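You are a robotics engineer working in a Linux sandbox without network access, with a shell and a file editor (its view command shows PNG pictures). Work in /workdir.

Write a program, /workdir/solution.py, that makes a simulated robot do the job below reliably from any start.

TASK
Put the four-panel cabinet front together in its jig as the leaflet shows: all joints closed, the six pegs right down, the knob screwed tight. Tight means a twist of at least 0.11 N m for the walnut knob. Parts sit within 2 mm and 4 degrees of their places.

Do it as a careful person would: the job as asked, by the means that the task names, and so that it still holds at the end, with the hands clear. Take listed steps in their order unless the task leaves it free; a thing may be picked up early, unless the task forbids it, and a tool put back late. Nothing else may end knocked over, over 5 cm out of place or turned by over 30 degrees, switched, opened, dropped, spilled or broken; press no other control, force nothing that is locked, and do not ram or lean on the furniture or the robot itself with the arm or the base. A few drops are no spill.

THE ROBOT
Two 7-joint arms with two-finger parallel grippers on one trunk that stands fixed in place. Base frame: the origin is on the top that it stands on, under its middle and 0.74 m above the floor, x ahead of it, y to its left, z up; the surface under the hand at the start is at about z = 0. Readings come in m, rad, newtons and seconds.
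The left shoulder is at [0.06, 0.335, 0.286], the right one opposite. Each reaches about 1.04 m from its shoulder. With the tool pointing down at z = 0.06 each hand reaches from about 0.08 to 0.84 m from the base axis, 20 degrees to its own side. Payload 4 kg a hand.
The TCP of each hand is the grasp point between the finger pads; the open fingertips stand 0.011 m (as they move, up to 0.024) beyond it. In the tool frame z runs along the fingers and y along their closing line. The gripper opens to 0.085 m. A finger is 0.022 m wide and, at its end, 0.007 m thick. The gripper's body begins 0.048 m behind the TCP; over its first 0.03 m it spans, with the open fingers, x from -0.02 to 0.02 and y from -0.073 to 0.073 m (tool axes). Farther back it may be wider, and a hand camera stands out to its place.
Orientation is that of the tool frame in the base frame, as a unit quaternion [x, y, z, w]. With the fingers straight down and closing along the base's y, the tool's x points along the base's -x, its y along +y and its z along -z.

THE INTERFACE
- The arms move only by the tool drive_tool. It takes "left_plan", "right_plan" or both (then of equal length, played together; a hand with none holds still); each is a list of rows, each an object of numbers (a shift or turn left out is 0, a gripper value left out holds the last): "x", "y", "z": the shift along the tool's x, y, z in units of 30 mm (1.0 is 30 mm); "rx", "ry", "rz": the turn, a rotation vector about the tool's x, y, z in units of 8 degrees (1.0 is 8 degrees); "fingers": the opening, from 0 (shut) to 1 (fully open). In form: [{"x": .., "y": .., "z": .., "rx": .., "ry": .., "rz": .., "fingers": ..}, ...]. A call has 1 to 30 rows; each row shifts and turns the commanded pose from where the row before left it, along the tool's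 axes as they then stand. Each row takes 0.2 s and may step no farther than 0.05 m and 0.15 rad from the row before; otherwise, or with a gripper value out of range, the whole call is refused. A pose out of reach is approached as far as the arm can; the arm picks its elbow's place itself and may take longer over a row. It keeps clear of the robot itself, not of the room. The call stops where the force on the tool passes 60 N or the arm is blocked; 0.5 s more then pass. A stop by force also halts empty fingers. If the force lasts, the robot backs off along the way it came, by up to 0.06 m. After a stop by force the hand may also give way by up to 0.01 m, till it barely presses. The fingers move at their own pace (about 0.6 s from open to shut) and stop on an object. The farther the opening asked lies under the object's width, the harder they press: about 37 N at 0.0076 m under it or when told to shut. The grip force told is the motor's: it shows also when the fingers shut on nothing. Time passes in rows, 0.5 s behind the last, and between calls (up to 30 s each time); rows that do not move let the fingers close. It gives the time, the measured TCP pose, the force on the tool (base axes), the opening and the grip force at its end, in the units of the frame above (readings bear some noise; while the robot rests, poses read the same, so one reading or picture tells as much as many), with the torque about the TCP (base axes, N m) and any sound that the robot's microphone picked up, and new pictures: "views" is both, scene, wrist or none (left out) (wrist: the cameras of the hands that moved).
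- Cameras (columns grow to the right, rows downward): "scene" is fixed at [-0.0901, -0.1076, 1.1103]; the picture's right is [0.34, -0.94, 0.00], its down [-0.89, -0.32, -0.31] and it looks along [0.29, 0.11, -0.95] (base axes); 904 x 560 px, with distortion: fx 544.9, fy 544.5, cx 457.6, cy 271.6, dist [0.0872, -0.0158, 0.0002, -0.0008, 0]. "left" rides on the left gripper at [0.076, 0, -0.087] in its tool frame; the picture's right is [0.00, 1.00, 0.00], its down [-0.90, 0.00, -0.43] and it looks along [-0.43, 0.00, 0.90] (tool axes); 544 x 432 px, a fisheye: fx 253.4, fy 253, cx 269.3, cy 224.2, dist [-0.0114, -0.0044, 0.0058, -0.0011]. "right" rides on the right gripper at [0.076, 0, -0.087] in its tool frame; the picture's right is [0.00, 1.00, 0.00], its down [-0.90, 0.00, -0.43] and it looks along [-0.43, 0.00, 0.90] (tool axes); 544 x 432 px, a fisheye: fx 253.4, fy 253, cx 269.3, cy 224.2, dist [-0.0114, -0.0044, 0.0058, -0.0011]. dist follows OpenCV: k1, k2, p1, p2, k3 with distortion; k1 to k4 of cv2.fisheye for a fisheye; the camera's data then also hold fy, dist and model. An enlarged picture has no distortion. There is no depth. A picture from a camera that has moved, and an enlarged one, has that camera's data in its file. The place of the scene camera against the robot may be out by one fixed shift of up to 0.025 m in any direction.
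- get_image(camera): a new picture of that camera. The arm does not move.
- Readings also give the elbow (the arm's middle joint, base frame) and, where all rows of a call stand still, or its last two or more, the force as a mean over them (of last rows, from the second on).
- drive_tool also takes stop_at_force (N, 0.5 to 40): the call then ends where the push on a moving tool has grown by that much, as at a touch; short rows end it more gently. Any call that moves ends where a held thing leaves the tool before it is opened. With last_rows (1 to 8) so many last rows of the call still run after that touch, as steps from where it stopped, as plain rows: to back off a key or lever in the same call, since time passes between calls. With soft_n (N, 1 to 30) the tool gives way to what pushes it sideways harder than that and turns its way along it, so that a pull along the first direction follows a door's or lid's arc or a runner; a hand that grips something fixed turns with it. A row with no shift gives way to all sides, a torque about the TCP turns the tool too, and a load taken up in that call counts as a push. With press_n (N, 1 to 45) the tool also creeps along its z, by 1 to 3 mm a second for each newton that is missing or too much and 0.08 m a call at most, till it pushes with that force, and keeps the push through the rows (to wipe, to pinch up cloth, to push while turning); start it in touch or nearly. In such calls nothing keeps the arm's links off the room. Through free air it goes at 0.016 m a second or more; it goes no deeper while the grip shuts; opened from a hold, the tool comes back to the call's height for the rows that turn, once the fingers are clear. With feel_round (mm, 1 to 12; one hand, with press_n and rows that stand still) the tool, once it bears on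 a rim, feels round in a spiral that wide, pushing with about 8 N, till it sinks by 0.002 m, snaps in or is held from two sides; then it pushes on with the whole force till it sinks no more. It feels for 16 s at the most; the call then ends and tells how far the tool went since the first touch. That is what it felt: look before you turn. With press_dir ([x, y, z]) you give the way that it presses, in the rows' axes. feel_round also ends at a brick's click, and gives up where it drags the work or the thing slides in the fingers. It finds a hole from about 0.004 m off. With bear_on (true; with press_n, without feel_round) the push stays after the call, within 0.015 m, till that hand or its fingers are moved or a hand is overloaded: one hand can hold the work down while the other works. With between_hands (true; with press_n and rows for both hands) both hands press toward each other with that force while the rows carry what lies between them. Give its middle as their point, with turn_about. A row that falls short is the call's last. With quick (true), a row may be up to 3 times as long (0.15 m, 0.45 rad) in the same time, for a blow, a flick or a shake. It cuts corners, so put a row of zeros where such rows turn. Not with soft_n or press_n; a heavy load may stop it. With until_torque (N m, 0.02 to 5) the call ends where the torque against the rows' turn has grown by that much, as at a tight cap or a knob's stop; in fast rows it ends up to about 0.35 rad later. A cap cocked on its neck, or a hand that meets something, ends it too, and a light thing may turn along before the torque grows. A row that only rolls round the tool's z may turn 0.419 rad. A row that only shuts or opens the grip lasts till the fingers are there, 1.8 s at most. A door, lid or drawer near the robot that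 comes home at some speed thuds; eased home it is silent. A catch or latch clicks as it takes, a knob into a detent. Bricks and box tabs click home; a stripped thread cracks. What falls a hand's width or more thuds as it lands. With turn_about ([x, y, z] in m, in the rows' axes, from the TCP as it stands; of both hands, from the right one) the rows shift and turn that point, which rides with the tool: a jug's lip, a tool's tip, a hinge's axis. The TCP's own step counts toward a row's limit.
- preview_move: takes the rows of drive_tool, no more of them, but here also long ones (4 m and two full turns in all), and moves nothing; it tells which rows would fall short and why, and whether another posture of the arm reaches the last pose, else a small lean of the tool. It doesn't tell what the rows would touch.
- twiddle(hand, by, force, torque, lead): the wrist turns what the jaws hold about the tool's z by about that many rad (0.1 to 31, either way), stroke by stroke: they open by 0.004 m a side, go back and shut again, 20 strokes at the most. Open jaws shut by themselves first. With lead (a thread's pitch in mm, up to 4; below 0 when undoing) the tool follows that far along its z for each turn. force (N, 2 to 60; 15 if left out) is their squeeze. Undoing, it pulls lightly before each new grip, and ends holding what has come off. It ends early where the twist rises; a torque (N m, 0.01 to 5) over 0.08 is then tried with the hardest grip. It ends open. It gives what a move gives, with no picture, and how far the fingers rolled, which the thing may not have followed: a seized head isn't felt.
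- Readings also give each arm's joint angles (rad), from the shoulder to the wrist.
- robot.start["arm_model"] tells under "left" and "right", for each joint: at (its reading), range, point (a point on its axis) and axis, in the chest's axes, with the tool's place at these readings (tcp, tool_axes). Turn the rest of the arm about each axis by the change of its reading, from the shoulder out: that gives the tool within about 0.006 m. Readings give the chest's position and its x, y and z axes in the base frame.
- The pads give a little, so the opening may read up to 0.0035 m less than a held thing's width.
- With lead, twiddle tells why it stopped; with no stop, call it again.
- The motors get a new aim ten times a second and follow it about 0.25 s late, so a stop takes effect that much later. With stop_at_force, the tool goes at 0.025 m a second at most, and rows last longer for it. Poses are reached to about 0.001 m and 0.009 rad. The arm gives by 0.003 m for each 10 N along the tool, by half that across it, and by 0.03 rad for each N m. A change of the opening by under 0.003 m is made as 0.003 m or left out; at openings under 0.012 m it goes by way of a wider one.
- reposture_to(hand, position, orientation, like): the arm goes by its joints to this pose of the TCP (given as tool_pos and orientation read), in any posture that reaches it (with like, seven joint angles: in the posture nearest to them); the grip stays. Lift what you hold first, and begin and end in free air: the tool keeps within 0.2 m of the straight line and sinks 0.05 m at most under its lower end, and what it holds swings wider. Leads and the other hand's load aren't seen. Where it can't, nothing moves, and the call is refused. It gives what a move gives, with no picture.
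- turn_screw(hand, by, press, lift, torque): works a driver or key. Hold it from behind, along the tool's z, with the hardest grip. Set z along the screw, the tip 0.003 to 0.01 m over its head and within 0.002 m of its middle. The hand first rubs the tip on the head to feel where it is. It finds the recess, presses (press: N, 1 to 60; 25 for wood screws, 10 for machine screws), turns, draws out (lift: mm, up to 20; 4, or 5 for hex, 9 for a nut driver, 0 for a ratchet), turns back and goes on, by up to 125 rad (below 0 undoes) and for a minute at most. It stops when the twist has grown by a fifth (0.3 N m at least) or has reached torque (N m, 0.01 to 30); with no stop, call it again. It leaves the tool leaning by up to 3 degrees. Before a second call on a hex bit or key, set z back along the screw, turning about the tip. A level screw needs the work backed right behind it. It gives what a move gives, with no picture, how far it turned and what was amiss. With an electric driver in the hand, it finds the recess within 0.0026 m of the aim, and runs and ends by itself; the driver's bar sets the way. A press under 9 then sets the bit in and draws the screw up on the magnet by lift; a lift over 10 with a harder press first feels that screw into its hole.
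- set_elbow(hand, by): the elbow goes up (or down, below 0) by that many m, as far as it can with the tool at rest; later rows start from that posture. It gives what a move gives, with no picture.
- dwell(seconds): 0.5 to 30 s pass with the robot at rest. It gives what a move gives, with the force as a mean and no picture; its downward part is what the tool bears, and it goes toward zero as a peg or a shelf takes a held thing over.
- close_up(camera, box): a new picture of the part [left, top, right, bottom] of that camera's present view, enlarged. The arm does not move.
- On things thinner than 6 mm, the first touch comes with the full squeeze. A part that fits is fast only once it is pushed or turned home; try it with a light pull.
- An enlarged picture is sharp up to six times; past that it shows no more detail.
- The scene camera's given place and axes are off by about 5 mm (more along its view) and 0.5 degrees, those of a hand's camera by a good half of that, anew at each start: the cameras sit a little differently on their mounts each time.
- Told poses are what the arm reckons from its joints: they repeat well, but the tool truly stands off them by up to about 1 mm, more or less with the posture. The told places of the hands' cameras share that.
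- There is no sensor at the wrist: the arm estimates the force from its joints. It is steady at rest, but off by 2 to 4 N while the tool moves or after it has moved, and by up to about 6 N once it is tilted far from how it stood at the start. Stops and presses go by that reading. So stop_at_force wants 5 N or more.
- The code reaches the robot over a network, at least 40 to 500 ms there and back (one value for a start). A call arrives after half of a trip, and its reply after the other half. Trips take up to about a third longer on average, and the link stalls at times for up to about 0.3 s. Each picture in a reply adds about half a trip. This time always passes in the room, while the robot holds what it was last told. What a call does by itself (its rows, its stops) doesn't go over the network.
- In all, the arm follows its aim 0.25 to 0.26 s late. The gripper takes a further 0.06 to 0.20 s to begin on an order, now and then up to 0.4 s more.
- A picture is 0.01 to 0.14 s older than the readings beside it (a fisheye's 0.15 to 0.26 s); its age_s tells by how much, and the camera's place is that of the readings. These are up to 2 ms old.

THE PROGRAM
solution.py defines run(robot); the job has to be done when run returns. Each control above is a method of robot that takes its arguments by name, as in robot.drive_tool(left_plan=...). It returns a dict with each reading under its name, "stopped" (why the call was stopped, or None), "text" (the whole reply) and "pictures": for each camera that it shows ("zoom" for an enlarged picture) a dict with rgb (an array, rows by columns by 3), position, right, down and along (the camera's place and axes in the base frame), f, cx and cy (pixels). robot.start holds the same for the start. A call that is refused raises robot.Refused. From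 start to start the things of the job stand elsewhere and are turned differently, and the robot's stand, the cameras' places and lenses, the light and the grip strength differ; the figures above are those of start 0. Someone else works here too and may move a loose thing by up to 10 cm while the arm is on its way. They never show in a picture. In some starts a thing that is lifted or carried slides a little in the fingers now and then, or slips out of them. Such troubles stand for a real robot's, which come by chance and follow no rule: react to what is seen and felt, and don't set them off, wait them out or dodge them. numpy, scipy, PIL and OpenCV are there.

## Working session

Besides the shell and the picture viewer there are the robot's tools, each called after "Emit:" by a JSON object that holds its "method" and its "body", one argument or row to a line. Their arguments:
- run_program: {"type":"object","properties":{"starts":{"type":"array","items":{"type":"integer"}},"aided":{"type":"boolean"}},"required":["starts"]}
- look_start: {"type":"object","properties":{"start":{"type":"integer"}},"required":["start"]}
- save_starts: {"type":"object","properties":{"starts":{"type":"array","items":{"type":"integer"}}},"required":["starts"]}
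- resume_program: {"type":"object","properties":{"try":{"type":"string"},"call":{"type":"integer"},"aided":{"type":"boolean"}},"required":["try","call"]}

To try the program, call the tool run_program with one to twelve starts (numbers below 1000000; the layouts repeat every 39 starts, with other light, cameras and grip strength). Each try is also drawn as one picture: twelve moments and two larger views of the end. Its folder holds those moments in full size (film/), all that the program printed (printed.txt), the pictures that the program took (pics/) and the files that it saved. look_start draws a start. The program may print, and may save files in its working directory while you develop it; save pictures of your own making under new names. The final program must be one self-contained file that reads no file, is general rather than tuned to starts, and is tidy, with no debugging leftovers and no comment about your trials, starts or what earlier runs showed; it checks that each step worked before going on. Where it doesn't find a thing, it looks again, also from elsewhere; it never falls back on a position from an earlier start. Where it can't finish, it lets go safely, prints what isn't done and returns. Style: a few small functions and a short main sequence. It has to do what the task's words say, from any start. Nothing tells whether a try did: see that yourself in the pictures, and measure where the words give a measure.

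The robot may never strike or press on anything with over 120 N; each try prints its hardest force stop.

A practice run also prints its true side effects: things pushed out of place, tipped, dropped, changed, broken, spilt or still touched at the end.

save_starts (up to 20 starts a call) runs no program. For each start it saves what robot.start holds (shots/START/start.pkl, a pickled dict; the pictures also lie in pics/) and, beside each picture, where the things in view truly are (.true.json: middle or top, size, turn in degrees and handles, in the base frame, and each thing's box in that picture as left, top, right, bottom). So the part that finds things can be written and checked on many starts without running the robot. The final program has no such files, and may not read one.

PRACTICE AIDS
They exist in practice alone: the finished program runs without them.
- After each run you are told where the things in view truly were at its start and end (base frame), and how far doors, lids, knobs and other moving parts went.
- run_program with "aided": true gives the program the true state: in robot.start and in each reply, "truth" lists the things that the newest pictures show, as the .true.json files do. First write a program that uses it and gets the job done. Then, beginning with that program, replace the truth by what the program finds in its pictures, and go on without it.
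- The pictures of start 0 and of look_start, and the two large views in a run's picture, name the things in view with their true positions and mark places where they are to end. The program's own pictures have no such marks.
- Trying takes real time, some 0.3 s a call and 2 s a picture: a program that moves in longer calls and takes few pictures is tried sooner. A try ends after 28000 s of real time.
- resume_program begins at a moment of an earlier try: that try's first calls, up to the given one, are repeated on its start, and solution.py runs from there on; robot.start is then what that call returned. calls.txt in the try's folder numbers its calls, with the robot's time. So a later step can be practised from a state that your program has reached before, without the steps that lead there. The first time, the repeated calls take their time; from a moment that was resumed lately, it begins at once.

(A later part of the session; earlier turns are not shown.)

```bash
cd /workdir && cat src/b_world.py src/c_view.py
```

```text
# ---------------------------------------------------------------- the things and the room

BOARD = 12.
SHAPES = {
    'stile': [((-138, 138), (-16, 16), (0, 20))],
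    'rail': [((-53, 53), (-16, 16), (0, 20)), ((-73, 73), (-9, 9), (6, 14))],
    'muntin': [((-40.8, 40.8), (-11, 11), (0, 20)), ((-46.5, 46.5), (-5, 5), (6, 14))],
    'panel': [((-46.3, 46.3), (-26.25, 26.25), (6.3, 14)), ((-30.5, 30.5), (-11, 11), (0, 19))],
    'knob': [((-14, 14), (-14, 14), (0, 29.5))],
    'peg': [((-4, 4), (-4, 4), (0, 42))],
    'rack': [((-104.5, 104.5), (-20, 20), (0, 24))],
    'jig': [((-86.5, 147), (-157.5, 157.5), (0, BOARD)), ((126, 147), (-157.5, 157.5), (0, 29)),
            ((101, 126), (138.5, 157.5), (0, 22)), ((101, 126), (-157.5, -138.5), (0, 22)),
            ((6, 47.5), (130.4, 162), (0, 22)), ((6, 47.5), (-162, -130.4), (0, 22))],
}
HOLES = {'stile': [(-114, 5, 20), (0, 5, 20), (114, 5, 20)], 'rail': [(-64, 0, 14), (64, 0, 14)]}
ROUND = ('knob', 'peg')
TILTS = (0, 12, -12, 25, -25, 40, -40, 52, -52)
STUD = (-57, -3, 20)
SCREWS = np.array([(x, y, 12.7) for x in (-76.4, 76.4) for y in (-146.8, 146.8)])
DOWN = pose(tilt=180)
OVERHEAD = [box(pose(), (-2000, 2000), (-2000, 2000), (0, 56))]


@dataclass(eq=False)
class Part:
    kind: str
    frame: np.ndarray = None
    name: str = ''
    fitted: bool = False

    def boxes(self):
        stud = [box(self.frame @ pose(*STUD), (-3, 3), (-3, 3), (0, 8))] if self.name == 'knob stile' else []
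        return [box(self.frame, *spans) for spans in SHAPES[self.kind]] + stud

    def corners(self, margin=0.):
        low, high = np.min(SHAPES[self.kind], (0, 2)) - [margin, margin, 0], np.max(SHAPES[self.kind], (0, 2)) + [margin, margin, 0]
        return carry(self.frame, list(itertools.product(*zip(low, high))))


@dataclass
class Bench:
    """All that is known of the workplace."""
    robot: object
    arms: list
    jig: Part = None
    leaflet: np.ndarray = None
    parts: list = field(default_factory=list)

    def other(self, arm):
        return self.arms[arm is self.arms[0]]

    def room(self):
        """Boxes for the bench top, the trunk, the walls and the leaflet's stand."""
        jig, far = self.jig.frame, 2000
        return [box(pose(), (-far, far), (-far, far), (-far, -1)), box(pose(), (-110, 46), (-46, 46), (0, 120)),
                box(pose(tilt=-15), (-200, 30), (-60, 60), (150, 1000)), box(jig, (-far, far), (-far, -598), (0, far)),
                box(jig, (425, far), (-far, far), (0, far)), box(self.leaflet, (-8, 335), (-214, 214), (-300, 0))]

    def things(self, but=None):
        return [b for part in [self.jig] + self.parts if part is not but and part.frame is not None for b in part.boxes()]


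# ---------------------------------------------------------------- moving through free air

def rest_pose(bench, arm):
    """High up at the arm's own side, out of the other arm's way."""
    y = 560 if arm.side > 0 else min(bench.jig.frame[1, 3] - 420, -320)
    return pose(380, y, 400, 180 + np.degrees(np.arctan2(y - arm.shoulder[1], 320)), 25) @ DOWN


def parked(bench, arm):
    return norm(between(arm.aim, rest_pose(bench, arm))[0]) < 30


def making_way(bench, arm):
    """Balls round an arm as it stands while the other one works, larger ones if its posture there is still open."""
    if parked(bench, arm):
        return arm.balls(arm.joints)
    return arm.balls(next(arm.postures(rest_pose(bench, arm)))) + [0, 0, 0, 40]


def keeps_clear(bench, arm, path, opening, boxes, neighbour, load=()):
    """Whether the arm and its load stay off the boxes, the room and the robot in all postures of a path."""
    balls = np.array([arm.balls(joints, opening, load) for joints in path])
    flat = balls.reshape(-1, 4)
    own = np.concatenate([np.tile(arm.column, (len(path), 1, 1)), balls[:, :4]], axis=1)
    return (np.all(box_gaps(flat, bench.room() + boxes) > flat[:, 3] / 4) and ball_gap(flat, neighbour) > 20
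            and ball_gap(flat, bench.other(arm).column) > 8 and ball_gap(balls[:, len(arm.LINK_BALLS):], own) > 8)


def joint_line(a, b):
    return list(np.linspace(a, b, int(np.abs(b - a).max() / .04) + 2))


def thinned(start, poses):
    """As few of the poses as rows of allowed length need."""
    kept = [start]
    for this, ahead in zip(poses, poses[1:]):
        shift, turn = between(kept[-1], ahead)
        if norm(shift) > 48 or norm(turn) > .145:
            kept.append(this)
    return kept[1:] + poses[-1:]


def ways(arm, start, goal):
    """Ways between two postures, each as the postures to go through, the most direct first."""
    yield [start, goal]
    yield [start, *(next(arm.postures(pose(z=90) @ arm.tool(q)), q) for q in (start, goal)), goal]
    for swing in np.random.default_rng(0).normal(size=(60, 7)) * np.linspace(.15, .6, 60)[:, None]:
        yield [start, np.clip((start + goal) / 2 + swing - [0, .2, 0, .1, 0, 0, 0], *arm.limits.T), goal]


def workable(bench, arm, joints, work, opening, boxes, neighbour):
    """Whether the arm, from this posture, can go straight through the poses of the work."""
    path = arm.follow(joints, straight(arm.tool(joints), *work, step=15))
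    return (path is not None and keeps_clear(bench, arm, path[:1], 85, OVERHEAD, neighbour)
            and keeps_clear(bench, arm, path, opening, boxes, neighbour))


def reachable(bench, arm, target, work=(), opening=85., boxes=OVERHEAD):
    neighbour = making_way(bench, bench.other(arm))
    return any(workable(bench, arm, joints, work, opening, boxes, neighbour) for joints in arm.postures(target))


def move(bench, arm, target, work=(), opening=85., boxes=OVERHEAD):
    """Takes the hand to the target, into a posture from which the work can follow with that opening among the boxes."""
    other = bench.other(arm)
    neighbour, width = other.balls(other.joints), arm.opening if arm.load else 85

    def clear(path):
        return keeps_clear(bench, arm, path, width, OVERHEAD, neighbour, arm.load)

    if np.abs(arm.aim - target).max() < 4 and norm(between(arm.aim, target)[1]) < .03 and workable(bench, arm, arm.joints, work, opening, boxes, neighbour):
        return
    for goal in arm.postures(target):
        if not workable(bench, arm, goal, work, opening, boxes, neighbour):
            continue
        for way in ways(arm, arm.joints, goal):
            line = [joints for a, b in zip(way, way[1:]) for joints in joint_line(a, b)[1:]]
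            if not clear(line[::-2]):
                continue
            poses = thinned(arm.aim, [arm.tool(joints) for joints in line] + [target])
            path, fingers = arm.follow(arm.joints, poses), [] if arm.load else [85]
            if path and abs(path[-1][2] - goal[2]) < 1 and clear(path[1:]) and workable(bench, arm, path[-1], work, opening, boxes, neighbour):
                arrived = arm.drive(poses, *fingers)
            else:
                arrived = all(arm.reposture(arm.tool(joints), joints) for joints in way[1:]) and arm.drive([target], *fingers)
            if not arrived:
                raise Trouble(f'the {arm.name} arm was stopped on its way: {arm.reply["stopped"]}')
            return
    raise Trouble(f'the {arm.name} arm has no clear way')


def park(bench, arm):
    other = bench.other(arm)
    if not parked(bench, arm):
        if not keeps_clear(bench, arm, [arm.joints], arm.opening, [], other.balls(other.joints)):
            arm.drive(straight(arm.aim, pose(y=-40 * arm.side, z=20) @ arm.aim))
        move(bench, arm, rest_pose(bench, arm))


def travel(bench, arm, target, *demands):
    """Like move, with the other arm making way first."""
    park(bench, bench.other(arm))
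    move(bench, arm, target, *demands)


def awkwardness(bench, arm, tool):
    """A measure of how ill a pose suits an arm: far off, with a twisted wrist, or only after a change of arms."""
    out = tool[:2, 3] - arm.shoulder[:2]
    twist = wrapped(yaw_of(tool) - 180 - np.degrees(np.arctan2(out[1], out[0])))
    return max(norm(out) - 450, 0) / 120 + (twist / 130) ** 2 + .7 * parked(bench, arm)


# ---------------------------------------------------------------- pictures

MOUNT = pose(76.2, 0, -87, tilt=-25.47) @ pose(yaw=90)


def grid(frame, x, y, z, step):
    """Points of a flat patch in a frame; rows run along its x and columns along its y."""
    xs, ys = (np.arange(low, high + step / 2, step) for low, high in (x, y))
    return carry(frame, np.stack(np.broadcast_arrays(xs[:, None], ys, float(z)), axis=-1))


def square(place, half):
    """The corners of a level square round a place."""
    return grid(pose(*place), (-half, half), (-half, half), 0, 2 * half).reshape(-1, 3)


def project(lens, points):
    """The pixels of points given in the camera's frame."""
    off_axis = np.maximum(norm(points[..., :2], axis=-1, keepdims=True), 1e-9)
    angle = np.arctan2(off_axis, points[..., 2:])
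    if lens.get('model') == 'fisheye':
        radius = angle * np.polyval([*lens['dist'][::-1], 1], angle ** 2)
    else:
        radius = np.tan(np.minimum(angle, 1.5))
    return points[..., :2] / off_axis * radius * [lens['f'], lens.get('fy', lens['f'])] + [lens['cx'], lens['cy']]


def crossed(eye, points, boxes):
    """Which of the sight lines from the eye to the points pass through one of the boxes."""
    hit = np.zeros(points.shape[:-1], bool)
    for frame, half in boxes:
        start = carry(inv(frame), eye)
        rays = carry(inv(frame), points) - start + 1e-9
        near, far = (-half * np.sign(rays) - start) / rays, (half * np.sign(rays) - start) / rays
        hit |= np.maximum(near.max(-1), 0) < np.minimum(far.min(-1), 1)
    return hit


def in_sight(tool, points, opening, blockers):
    """Which points the camera of a hand at this pose sees, past its own fingers and the blocking balls."""
    rays = carry(inv(tool), points) - MOUNT[:3, 3]
    ranges = norm(rays, axis=-1, keepdims=True)
    _, down, along = np.moveaxis(rays / ranges @ MOUNT[:3, :3], -1, 0)
    seen = (along > .48) & (down > -.73)
    for x, last, inner in ((14, finger_reach(opening) + 3, 3), (-12, finger_reach(opening) + 3, 3), (20, -10, 22), (20, -31, 50)):
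        share = (x - MOUNT[0, 3]) / np.minimum(rays[..., 0], -1e-6)
        y, z = np.abs(rays[..., 1] * share) - opening / 2, MOUNT[2, 3] + rays[..., 2] * share
        seen &= ~((share < 1) & (z < last) & (y > -inner) & (y < 26 - z / 2))
    middles = carry(inv(tool), blockers[:, :3]) - MOUNT[:3, 3]
    along = rays / ranges @ middles.T
    near = np.sum(middles ** 2, axis=1) - along ** 2 < (blockers[:, 3] + 4) ** 2
    return seen & ~np.any(near & (along > 0) & (along < ranges), axis=-1)


class View:
    """A hand camera's picture with the pose that it was taken from."""

    def __init__(self, bench, arm, picture):
        other = bench.other(arm)
        balls = np.vstack([arm.column, arm.balls(arm.joints)[:6], other.column, other.balls(other.joints)])
        self.arm, self.picture, self.opening, self.blockers = arm, picture, arm.opening, balls[balls[:, 3] > 10]
        self.tool, self.camera = arm.measured, arm.measured @ arm.mount

    def pixels(self, points):
        return project(self.picture, carry(inv(self.camera), points))

    def rgb(self, points):
        """Red, green and blue at a two-dimensional array of points."""
        image = self.picture['rgb'].astype(np.float32)
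        return np.moveaxis(cv2.remap(image, self.pixels(points).astype(np.float32), None, cv2.INTER_LINEAR), -1, 0)

    def colours(self, points):
        """Brightness, warmth and greenness, on a logarithmic scale so that shade leaves the last two alone."""
        red, green, blue = np.log(self.rgb(points) + 6)
        return np.array([(red + green + blue) / 3, red - blue, green - (red + blue) / 2])

    def sees(self, points):
        pixels = self.pixels(points)
        inside = np.all((pixels > 1) & (pixels < np.array(self.picture['rgb'].shape[1::-1]) - 2), axis=-1)
        return inside & in_sight(self.tool, points, self.opening, self.blockers)


def look(bench, arm, points=None):
    """A new picture: the whole view, or enlarged to the given points."""
    if points is None:
        return View(bench, arm, bench.robot.get_image(camera=arm.name)['pictures'][arm.name])
    lens = bench.robot.start['pictures'][arm.name]
    pixels = project(lens, carry(inv(arm.measured @ arm.mount), points)).reshape(-1, 2)
    size = np.array(lens['rgb'].shape[1::-1])
    low = np.clip(pixels.min(0), 0, size - 40).astype(int)
    high = np.clip(pixels.max(0), low + 40, size).astype(int)
    return View(bench, arm, bench.robot.close_up(camera=arm.name, box=[*low.tolist(), *high.tolist()])['pictures']['zoom'])


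def camera_at(eye, yaw, tilt=0.):
    """The tool pose that puts the hand's camera at the place eye."""
    return pose(*eye, yaw, tilt) @ DOWN @ pose(*-MOUNT[:3, 3])


def look_at(bench, points, eyes, enlarged=True):
    """A picture of the points from the first of the places eyes that a camera can get to and see them from, or None."""
    blockers = np.vstack([arm.column for arm in bench.arms])
    for eye in eyes:
        if crossed(np.array(eye), points, bench.room()[1:]).any():
            continue
        choices = [(arm, camera_at(eye, yaw)) for arm in bench.arms for yaw in range(0, 360, 30)]
        for arm, tool in sorted(choices, key=lambda choice: awkwardness(bench, *choice)):
            if in_sight(tool, points, 85, blockers).all() and reachable(bench, arm, tool):
                travel(bench, arm, tool)
                return look(bench, arm, points if enlarged else None)
    return None
```

```bash
cd /workdir && cat src/d_find.py src/e_measure.py
```

```text
# ---------------------------------------------------------------- finding things on the bench

MAP_X, MAP_Y, MAP_STEP = (-30, 750), (-840, 750), 3.
MATERIAL = {'jig': 'dark', 'rack': 'dark', 'stile': 'pine', 'rail': 'pine', 'muntin': 'pine', 'panel': 'walnut', 'knob': 'walnut'}
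LEAFLET_MARKS = [((15, 72), (-168, -86), -1), ((30, 70), (-8, 60), -1), ((12, 70), (-74, -40), 1),
                 ((12, 72), (-204, -180), 1), ((55, 80), (72, 95), 1), ((0, 6), (-170, 60), 1)]


def soft(value, width):
    return np.clip(value / width, -1, 1)


def material_maps(bench, views):
    """For each material a map of the bench: 1 where it lies, -1 where it does not, 0 where nothing was seen."""
    points, total, weights = grid(pose(), MAP_X, MAP_Y, 17, MAP_STEP), 0, 1e-30
    for view in views:
        eye, seen = view.camera[:3, 3], view.sees(points)
        if bench.jig:
            seen &= ~crossed(eye, points, bench.room()[1:]) & (carry(inv(bench.jig.frame), points)[..., 1] < 595)
        colours, ranges, glare = view.colours(points), norm(points - eye, axis=-1), view.rgb(points).max(0) > 243
        top = np.median(colours[:, seen & ~glare & (colours[0] > np.percentile(colours[0, seen & ~glare], 70) - .4)], axis=1)
        weight = seen * np.where(glare, .03, 1) * (eye[2] / ranges) ** 6 / ranges ** 2
        total, weights, view.arm.tint = total + weight * (colours - top[:, None, None]), weights + weight, top[1]
    bright, warm, green = (cv2.GaussianBlur(layer, (0, 0), .6) for layer in total / weights)
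    wood, walnut = soft(warm - .11, .06), soft(-green - .015 - (bright + .1) / 30, .015)
    maps = {'pine': np.minimum(wood, -walnut), 'walnut': np.minimum(wood, walnut),
            'dark': np.maximum(soft(-bright - .65, .2), soft(warm - .5, .1))}
    return {name: (layer * (weights > 1e-20)).astype(np.float32) for name, layer in maps.items()}


def footprint(kind, points, margin=0.):
    """Which points, given in a part's frame, lie in its outline from above."""
    x, y = points[..., 0], points[..., 1]
    if kind == 'knob':
        return np.hypot(x, y) < 14 + margin
    return np.any([(x > a - margin) & (x < b + margin) & (y > c - margin) & (y < d + margin)
                   for (a, b), (c, d), _ in SHAPES[kind]], axis=0)


def covered(part, margin=0.):
    return footprint(part.kind, grid(inv(part.frame), MAP_X, MAP_Y, 0, MAP_STEP), margin)


def best_match(layer, kind):
    """The place on a map that looks most like the outline of this kind of thing, and how much (1 at best)."""
    reach = MAP_STEP * ((np.hypot(*np.abs(SHAPES[kind]).max((0, 2))[:2]) + 12) // MAP_STEP)
    best = -1, None
    for yaw in {'knob': [0], 'jig': range(-12, 13, 2), 'stile': range(0, 180, 2)}.get(kind, range(0, 180, 4)):
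        points = grid(pose(yaw=-yaw), (-reach, reach), (-reach, reach), 0, MAP_STEP)
        inner, outer = footprint(kind, points), footprint(kind, points, 11) & ~footprint(kind, points, 2)
        scores = cv2.filter2D(layer, -1, (inner / inner.sum() - outer / outer.sum()) / 2, borderType=cv2.BORDER_CONSTANT)
        _, score, _, (column, row) = cv2.minMaxLoc(scores)
        if score > best[0]:
            best = score, pose(MAP_X[0] + row * MAP_STEP, MAP_Y[0] + column * MAP_STEP, 0, yaw)
    return best


def find_jig(bench, views):
    """Finds the jig roughly in the hands' first pictures, or else from farther back."""
    for arm in bench.arms + [None]:
        score, frame = best_match(material_maps(bench, views)['dark'], 'jig')
        if score > .5:
            return Part('jig', frame)
        if arm:
            arm.drive(straight(arm.aim, pose(-60, 0, 50) @ arm.aim))
            views.append(look(bench, arm))
    raise Trouble('the jig is not to be seen')


def find_leaflet(bench, views):
    """The plane of the leaflet that leans behind the jig, found by the two dark drawings at its foot."""
    patches = [(grid(pose(), up, across, 0, 8).reshape(-1, 3), sign) for up, across, sign in LEAFLET_MARKS]
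    marks, signs = np.vstack([p for p, _ in patches]), np.concatenate([[sign] * len(p) for p, sign in patches])
    best = np.array([226., 0, 0])
    for steps in ([0], range(-200, 201, 10), [0]), (range(-24, 25, 8), (-8, 0, 8), range(-9, 10, 3)):
        guesses = best + list(itertools.product(*steps))
        frames = [bench.jig.frame @ pose(x, y, 7, yaw, -60) for x, y, yaw in guesses]
        points, scores = np.array([carry(frame, marks) for frame in frames]), 0
        for view in views:
            bright, seen = view.colours(points)[0], view.sees(points)
            scores = scores + np.sum(soft(bright - np.log(np.percentile(view.picture['rgb'], 80)) + .4, .25) * signs * seen, axis=1)
        best = guesses[np.argmax(scores)]
    return frames[np.argmax(scores)]


def find_parts(bench, views, wanted=None):
    """Seeks the wanted part and all that are no longer where they were; returns those that it could not find."""
    maps = material_maps(bench, views)
    parts = [part for part in bench.parts if part.kind in MATERIAL]
    sought = [part for part in parts if part is wanted or part.frame is None
              or not part.fitted and maps[MATERIAL[part.kind]][covered(part)].mean() < -.2]
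    maps['dark'][covered(bench.jig, 5)] = -1
    missing = []
    for part in sorted(parts, key=lambda part: part in sought):
        if part in sought:
            score, frame = best_match(maps[MATERIAL[part.kind]], part.kind)
            if score < .55:
                missing.append(part)
                continue
            on_board = footprint('jig', carry(inv(bench.jig.frame), frame[:3, 3]))
            part.frame, part.name = pose(z=BOARD * on_board) @ frame, ''
        for layer in maps.values():
            layer[covered(part, 5)] = -1
    return missing


def looks(bench, arm, stations, points=None):
    """Pictures with the hand's camera at or over each of the stations (x, y, z, yaw) that it can get to."""
    for x, y, z, yaw in stations:
        tool = next((t for t in (camera_at((x, y, z + up), yaw) for up in (0, 60)) if reachable(bench, arm, t)), None)
        if tool is not None:
            travel(bench, arm, tool)
            yield look(bench, arm, points)


def survey(bench, arm, shift=0.):
    """Pictures of the arm's half of the bench."""
    y = bench.jig.frame[1, 3]
    stations = [(x + shift, y + arm.side * (out - shift), 370, 180) for x, out in ((600, 360), (350, 360), (290, 60))]
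    return list(looks(bench, arm, stations))


def screw_sightings(view, jig, reach=20):
    """The jig's screws that a picture shows, each as (number, its line of sight in the camera's frame)."""
    radii = norm(grid(pose(), (-6, 6), (-6, 6), 0, .25), axis=-1)
    ring = cv2.GaussianBlur(((radii > 1.6) & (radii < 3.6)).astype(np.float32), (0, 0), 2)
    for number, screw in enumerate(SCREWS):
        points = grid(jig @ pose(*screw), (-reach - 6, reach + 6), (-reach - 6, reach + 6), 0, .25)
        scores = cv2.matchTemplate(view.rgb(points).mean(0), ring, cv2.TM_CCOEFF_NORMED)
        _, score, _, (column, row) = cv2.minMaxLoc(scores)
        patch = points[row:row + 49:24, column:column + 49:24]
        if score > .6 and view.sees(patch).all():
            yield number, carry(inv(view.camera), patch[1, 1])


def calibrate(bench, arm):
    """Finds how the hand's camera truly sits, and where the jig is, from the jig's screws seen from several sides."""
    jig, sightings = bench.jig.frame, []
    stations = (10, -20, 290, 270), (30, -30, 220, 225), (0, 0, 200, 180), (110, -60, 300, 180), (30, 30, 220, 135), (10, 20, 290, 90)
    stations = [(*carry(jig, (x, y * arm.side, z)), yaw * arm.side) for x, y, z, yaw in stations]
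    for view in looks(bench, arm, stations, carry(jig, SCREWS * [1.3, 1.15, 1])):
        sightings += [(view.tool, *sighting) for sighting in screw_sightings(view, jig)]
    if len(sightings) < 12:
        raise Trouble("the jig's screws are not to be seen")

    def misses(guess):
        mount, screws = arm.mount @ rigid(guess[:3], guess[3:6] / 100), carry(jig @ pose(*guess[6:]), SCREWS)
        seen = [(carry(inv(tool @ mount), screws[number]), line) for tool, number, line in sightings]
        return np.r_[np.ravel([(point - line * point[2] / line[2])[:2] for point, line in seen]), guess[:6] / 20, guess[8] * 3]

    found = least_squares(misses, np.zeros(10), loss='soft_l1', f_scale=.3).x
    arm.mount = arm.mount @ rigid(found[:3], found[3:6] / 100)
    arm.jig = bench.jig.frame = jig @ pose(*found[6:])


# ---------------------------------------------------------------- measuring a part from close by

def circle(x, y, z, radius, sense):
    """Edge points round a circle, as rows of (x, y, z, normal x, normal y)."""
    angles = np.linspace(0, 2 * np.pi, 24, endpoint=False)
    return [(x + radius * c, y + radius * s, z, sense * c, sense * s) for c, s in zip(np.cos(angles), np.sin(angles))]


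def outline(kind):
    """Edge points round a part's top faces, their normals pointing off the wood."""
    if kind in ROUND:
        return np.array(circle(0, 0, 25, 13.9, 1) if kind == 'knob' else circle(0, 0, 40, 4, 1))
    edges = []
    for (_, length), (_, width), (_, top) in SHAPES[kind]:
        for sign in (-1, 1):
            edges += [(x, sign * width, top, 0, sign) for x in np.linspace(2 - length, length - 2, 36)]
            edges += [(sign * length, y, top, sign, 0) for y in np.linspace(1.5 - width, width - 1.5, 14)]
    return np.array(edges)


def visible_edges(bench, view, part):
    """The edge points that stand free in the picture, with a last column: 1 if something dark lies behind them."""
    eye, edges = view.camera[:3, 3], outline(part.kind)
    beside = carry(part.frame, edges[:, :3] + np.c_[1.5 * edges[:, 3:], np.zeros(len(edges))])
    behind = eye + (beside - eye) * eye[2] / (eye[2] - beside[:, 2:])
    board, *blocks = bench.jig.boxes()
    others = [b for other in bench.parts if other is not part and other.kind != 'rack' for b in other.boxes()]
    if part.kind in ROUND:
        free = np.sum((carry(inv(part.frame), eye) - edges[:, :3])[:, :2] * edges[:, 3:], axis=1) < 5
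    else:
        free = ~crossed(eye, behind, part.boxes() + others + blocks)
    dark = crossed(eye, behind, [board]) & (part.kind not in ROUND)
    edges = np.c_[edges, dark][free]
    if part.name or part.kind == 'rail':
        holes = np.array([(*edge, 1) for hole in HOLES.get(part.kind, []) for edge in circle(*hole, 4.5, -1)]).reshape(-1, 6)
        edges = np.vstack([edges, holes[~crossed(eye, carry(part.frame, holes[:, :3] + [0, 0, .5]), part.boxes() + others)]])
    points = carry(part.frame, edges[:, :3])
    margins = points[:, None] + 4 * np.array([(1, 0, 0), (-1, 0, 0), (0, 1, 0), (0, -1, 0)])
    return edges[view.sees(margins).all(1) & ~crossed(eye, points, bench.room()[1:])]


def contrasts(view, frames, edges, gap):
    """For each frame and edge point, how much more like wood the picture is just inside the edge than just outside."""
    steps = np.c_[gap * edges[:, 3:5], np.zeros(len(edges))]
    sides = []
    for points in (edges[:, :3] - steps, edges[:, :3] + steps):
        red, _, blue = view.rgb(points @ frames[:, :3, :3].transpose(0, 2, 1) + frames[:, None, :3, 3])
        sides.append(np.where(edges[:, 5], red / 3, np.clip(red - blue * np.exp(view.arm.tint), -5, 35)))
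    return sides[0] - sides[1]


def measure(bench, view, part, reach=12.):
    """Moves the part's frame to where the picture shows its edges. False, and no change, if they are not there."""
    before = part.frame
    for step, count in ((reach / 6, 6), (.7, 3), (.2, 4)):
        edges = visible_edges(bench, view, part)
        if len(edges) < 8:
            part.frame = before
            return False
        middle = edges[:, :2].mean(0)
        turns = np.arange(-3, 4) * np.degrees(step / np.ptp(edges[:, 0]) * 2) if np.ptp(edges[:, 0]) > 30 else [0]
        moves = np.array(list(itertools.product(*[np.arange(-count, count + 1) * step] * 2, turns)))
        frames = part.frame @ np.array([pose(*middle + (x, y), 0, yaw) for x, y, yaw in moves]) @ pose(*-middle)
        scores = contrasts(view, frames, edges, max(step, .5)).mean(1) - norm(moves, axis=1) / step * .01
        part.frame = frames[np.argmax(scores)]
    clear = contrasts(view, part.frame[None], edges, 1.2)[0] > 6
    if all(clear[group].mean() > .55 for group in (np.abs(edges[:, 3]) > .7, np.abs(edges[:, 4]) > .7) if group.sum() > 5):
        return True
    part.frame = before
    return False


def find_hole(view, place, reach=4.):
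    """Where the picture shows the rim of the peg hole that should be near the place."""
    offsets = grid(pose(), (-reach, reach), (-reach, reach), 0, .15).reshape(-1, 3)
    rim = np.array([(*edge, 1) for edge in circle(0, 0, 0, 4.5, -1)])
    scores = contrasts(view, np.array([pose(*place + offset) for offset in offsets]), rim, .6).mean(1)
    return place + offsets[np.argmax(scores)]


def find_stud(view, place):
    """Where the picture is brassiest near the place of the stud's foot, and by how much it stands out."""
    points = grid(pose(*place), (-8, 8), (-8, 8), 4, .25)
    warm = cv2.GaussianBlur(view.colours(points)[1], (0, 0), 2)
    warm -= np.median(warm)
    return points[warm > warm.max() / 2].mean(0) - [0, 0, 4], warm.max()


def overhead_of(part, offsets):
    """Places for a camera, from offsets (along, across, up) in a part's frame."""
    return [carry(part.frame, offset) for offset in offsets]


def stile_marks(bench, stile):
    """Turns the stile's frame so that y points to its holes' side, and tells how much its top shows of a brass stud."""
    places = [(x, y, z) for z in (260, 340) for x in (0, 60, -60) for y in (0, 80, -80)]
    view = look_at(bench, stile.corners(12), overhead_of(stile, places))
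    if view is None or not measure(bench, view, stile):
        raise Trouble('a stile is not where it was seen')
    sides = [stile.frame, stile.frame @ pose(yaw=180)]
    stile.frame = min(sides, key=lambda frame: sum(view.colours(grid(frame @ pose(*hole), (-2, 2), (-2, 2), 0, .5))[0].mean()
                                                   for hole in HOLES['stile']))
    return find_stud(view, carry(stile.frame, STUD))[1]


def is_grooved(bench, rail, side):
    """Whether a dark band runs along that side face of a rail, or None if no camera can see it."""
    places = [(x, side * y, z) for y, z in ((170, 190), (210, 260), (130, 220)) for x in (0, 90, -90, 170, -170)]
    view = look_at(bench, rail.corners(12), overhead_of(rail, places))
    if view is None:
        return None
    if not measure(bench, view, rail):
        raise Trouble('a rail is not where it was seen')
    face = rail.frame @ pose(0, 16 * side) @ rigid((0, 0, 0), (np.pi / 2, 0, 0))
    bright = np.median(view.colours(grid(face, (-46, 46), (0, 20), 0, .5))[0], axis=0)
    return bright[32:38].mean() - bright[19:27].mean() > .25


def identify(bench):
    """Tells the stiles apart, and the rails, and which of their sides are grooved, with no more looks than that takes."""
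    stiles = [part for part in bench.parts if part.kind == 'stile' and not part.name]
    for stile, _ in sorted(((stile, stile_marks(bench, stile)) for stile in stiles), key=lambda pair: pair[1]):
        stile.name = 'knob stile' if any(part.name == 'plain stile' for part in bench.parts) else 'plain stile'
    rails = [part for part in bench.parts if part.kind == 'rail']
    sides = {'middle rail': [(1, -1)], 'end rail': [(1,)], '': [(1, -1), (1,), (-1,)]}
    cases = [case for case in itertools.product(*(sides[rail.name] for rail in rails)) if sum(map(len, case)) == 4]
    for (number, rail), side in itertools.product(enumerate(rails), (1, -1)):
        if len({side in case[number] for case in cases}) > 1:
            grooved = is_grooved(bench, rail, side)
            cases = [case for case in cases if grooved in (None, side in case[number])]
    if len(cases) > 1:
        raise Trouble("the rails' grooves are not to be seen")
    for rail, grooved in zip(rails, cases[0]):
        rail.name, rail.frame = ('end rail', 'middle rail')[len(grooved) - 1], rail.frame @ pose(yaw=180 * (grooved[0] < 0))
```

```bash
cd /workdir && cat src/f_handle.py
```

```text
# ---------------------------------------------------------------- taking and setting down

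@dataclass(eq=False)
class Hold:
    """How an arm works on a part: the tool's pose in the part's frame, and the opening that it comes down with."""
    arm: Arm
    grip: np.ndarray
    opening: float


def width_of(part):
    return 2. * SHAPES[part.kind][0][1][1]


def grip_pose(width, along, tip, yaw, tilt):
    """The tool's pose in a part's frame with the fingers' lowest corner at the height tip."""
    return pose(along, 0, tip + 11 * abs(np.sin(np.radians(tilt))), yaw, tilt) @ DOWN @ pose(z=-finger_reach(width))


def grips(part, tilts=TILTS):
    """The ways to take a part, each as (cost, grip, opening)."""
    alongs = {'stile': (0, 30, -30, 70, -70, 105, -105), 'rail': (0, 20, -20, 38, -38), 'muntin': (0, 25, -25), 'panel': (0, 28, -28)}
    tips = {'rail': (4, 12), 'peg': (27,), 'knob': (11,)}.get(part.kind, (3.5,))
    yaws, width = range(0, 360, 30) if part.kind in ROUND else (0, 180), width_of(part)
    return [(abs(along) / 35 + abs(tilt) / 12 + (tilt < -20) + .1 * tips.index(tip), grip_pose(width, along, tip, yaw, tilt), width + 10)
            for along in alongs.get(part.kind, (0,)) for tip in tips for yaw in yaws for tilt in tilts]


def approach(tool):
    """The poses that lead down to a grip: hovering, just above it, and at it."""
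    return [pose(z=26) @ tool @ pose(z=-74), pose(z=26) @ tool, tool]


def can_do(bench, part, hold, frames):
    """Whether the hand can come down on the part at the first of the frames and go with it through the others."""
    above, *work = approach(frames[0] @ hold.grip) + [frame @ hold.grip for frame in frames[1:]]
    boxes, balls = bench.things(but=part), hand_balls(hold.opening)
    fits = all(np.all(box_gaps(np.c_[carry(tool, balls[:, :3]), balls[:, 3]], boxes + bench.room()) > balls[:, 3] / 4) for tool in work[1:])
    return fits and reachable(bench, hold.arm, above, work, hold.opening, boxes)


def holds(bench, choices, frames):
    """The chosen grips with either arm, each as (cost of work at these frames, hold), the cheapest first."""
    costed = [(cost + sum(awkwardness(bench, arm, frame @ grip) for frame in frames), Hold(arm, grip, opening))
              for cost, grip, opening in choices for arm in bench.arms]
    return sorted(costed, key=lambda pair: pair[0])


def plan_work(bench, part, choices, frames):
    """The cheapest hold that goes with the part through the frames."""
    for _, hold in holds(bench, choices, frames[-1:]):
        if can_do(bench, part, hold, frames):
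            return hold
    raise Trouble(f'no hand can get at the {part.kind}')


def plan_carry(bench, part, goals, tilts=TILTS):
    """The cheapest (cost, hold, goal) that takes the part to one of the goals, or None."""
    takes = [(cost, hold) for cost, hold in holds(bench, grips(part, tilts), [part.frame])]
    choices = [(cost + awkwardness(bench, hold.arm, goal @ hold.grip), hold, goal) for cost, hold in takes for goal in goals]
    can_take = functools.cache(lambda hold: can_do(bench, part, hold, [part.frame]))
    return next(((cost, hold, goal) for cost, hold, goal in sorted(choices, key=lambda choice: choice[0])
                 if can_take(hold) and can_do(bench, part, hold, [goal])), None)


def free_spots(bench, part):
    """Frames on the bare bench where the part could lie for a while, the nearest to the jig first."""
    boxes = bench.things(but=part) + bench.room()[1:] + [box(pose(*arm.shoulder[:2]), (-50, 50), (-50, 50), (0, 300)) for arm in bench.arms]
    spots = grid(bench.jig.frame, (-200, 300), (-520, 520), 0, 40).reshape(-1, 3)
    for spot in sorted(spots, key=lambda spot: norm(spot - bench.jig.frame[:3, 3])):
        for frame in (pose(*spot[:2], 0, yaw) for yaw in range(0, 360, 45)):
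            edge = carry(frame, outline(part.kind)[:, :3])
            if box_gaps(np.c_[edge, np.zeros(len(edge))], boxes).min() > 25:
                yield frame


def plan_detour(bench, part, goals, tilts=TILTS):
    """A (cost, hold, spot) that takes the part to a spot from which another hold takes it to one of the goals."""
    possible = (hold for _, hold in holds(bench, grips(part), [part.frame]) if can_do(bench, part, hold, [part.frame]))
    takes = list(itertools.islice(possible, 4))
    for spot in free_spots(bench, part) if takes else ():
        hold = next((hold for hold in takes if can_do(bench, part, hold, [spot])), None)
        before, part.frame = part.frame, spot
        onward = hold and plan_carry(bench, part, goals, tilts[:1])
        part.frame = before
        if onward:
            return onward[0] + 8, hold, spot
    return None


def hover(bench, part, hold, frames):
    """Brings the hand over the first of the frames, ready for work at them."""
    above, *work = approach(frames[0] @ hold.grip) + [frame @ hold.grip for frame in frames[1:]]
    travel(bench, hold.arm, above, work, hold.opening, bench.things(but=part))


def check_place(bench, arm, part, around=()):
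    """Measures the part from where the hand hovers, in a picture that shows the places around as well."""
    view = look(bench, arm, np.vstack([part.corners(14), *(square(place, 16) for place in around)]))
    if not measure(bench, view, part):
        raise Lost(f'the {part.kind} is not where it was thought to be')
    return view


def come_down(part, hold):
    """Takes the hovering hand down to the part."""
    arm, (_, above, at) = hold.arm, approach(part.frame @ hold.grip)
    if not (arm.drive(straight(arm.aim, above), hold.opening) and arm.feel(at)):
        raise Lost(f'the fingers met something on their way to the {part.kind}')


def take(part, hold):
    """Comes down on the part and shuts the fingers on it."""
    arm = hold.arm
    come_down(part, hold)
    arm.drive([arm.aim], 0)
    if not -4 < arm.opening - width_of(part) < 2:
        raise Lost(f'the fingers did not get the {part.kind}')


@contextlib.contextmanager
def carrying(part, hold):
    """Watches over a part while it is in the air: if it slips out, it is to be sought under the hand."""
    arm, (length, width, height) = hold.arm, np.max(SHAPES[part.kind], (0, 2))
    middles = [(x, 0, height / 2) for x in np.linspace(width - length, length - width, int(length / 12) + 1)]
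    arm.load = [(*middle, min(width, 16)) for middle in carry(inv(hold.grip), middles)]
    try:
        yield
    except Trouble:
        if arm.opening > width_of(part) - 5 and 'left the tool' not in (arm.reply['stopped'] or ''):
            raise
        part.frame = pose(*arm.measured[:2, 3])
        raise Lost(f'the {part.kind} slipped out of the fingers')
    finally:
        arm.load = []


def let_go(arm, opening):
    """Opens the fingers so far, takes the hand up from its work, and opens it wide."""
    arm.drive([arm.aim] + straight(arm.aim, *approach(arm.aim)[1::-1]), opening, opening, opening, 85)


def go(arm, *stations):
    if not arm.drive(straight(arm.aim, *stations, step=25)) or arm.opening < 3:
        raise Trouble(f'the {arm.name} arm was stopped: {arm.reply["stopped"]}')


def bring(bench, part, hold, goal):
    """Takes the part from where it lies and holds it high over the goal."""
    hover(bench, part, hold, [part.frame])
    check_place(bench, hold.arm, part)
    take(part, hold)
    with carrying(part, hold):
        go(hold.arm, *approach(hold.arm.aim)[1::-1])
        hover(bench, part, hold, [goal])


def shift(bench, part, hold, goal):
    """Takes the part from where it lies and sets it down at the goal."""
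    bring(bench, part, hold, goal)
    with carrying(part, hold):
        go(hold.arm, pose(z=22) @ goal @ hold.grip)
    hold.arm.feel(goal @ hold.grip, force=15)
    part.frame = goal
    let_go(hold.arm, hold.opening)


def plan_fetch(bench, part, goals, tilts=TILTS):
    """The (hold, goal) that carries the part to one of the goals, after moving it to a better spot if that is needed."""
    plan = plan_carry(bench, part, goals, tilts)
    if plan is None:
        detour = plan_detour(bench, part, goals, tilts)
        if detour:
            shift(bench, part, *detour[1:])
            plan = plan_carry(bench, part, goals, tilts)
    if plan is None:
        raise Trouble(f'no hand can carry the {part.kind} to its place')
    return plan[1:]


def relocate(bench, part):
    """Seeks a part that is not where it was thought to be: from above that place, then over the whole bench."""
    near = look_at(bench, part.frame[None, :3, 3], [part.frame[:3, 3] + (x, y, 340) for x, y in ((0, 0), (80, 0), (80, 100), (80, -100))], False)
    views = [near] if near else []
    for shift in (0, 50, None):
        if views and not find_parts(bench, views, part):
            return identify(bench)
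        if shift is not None:
            views += [view for arm in bench.arms for view in survey(bench, arm, shift)]
    raise Trouble(f'a {part.kind} is not to be found')
```

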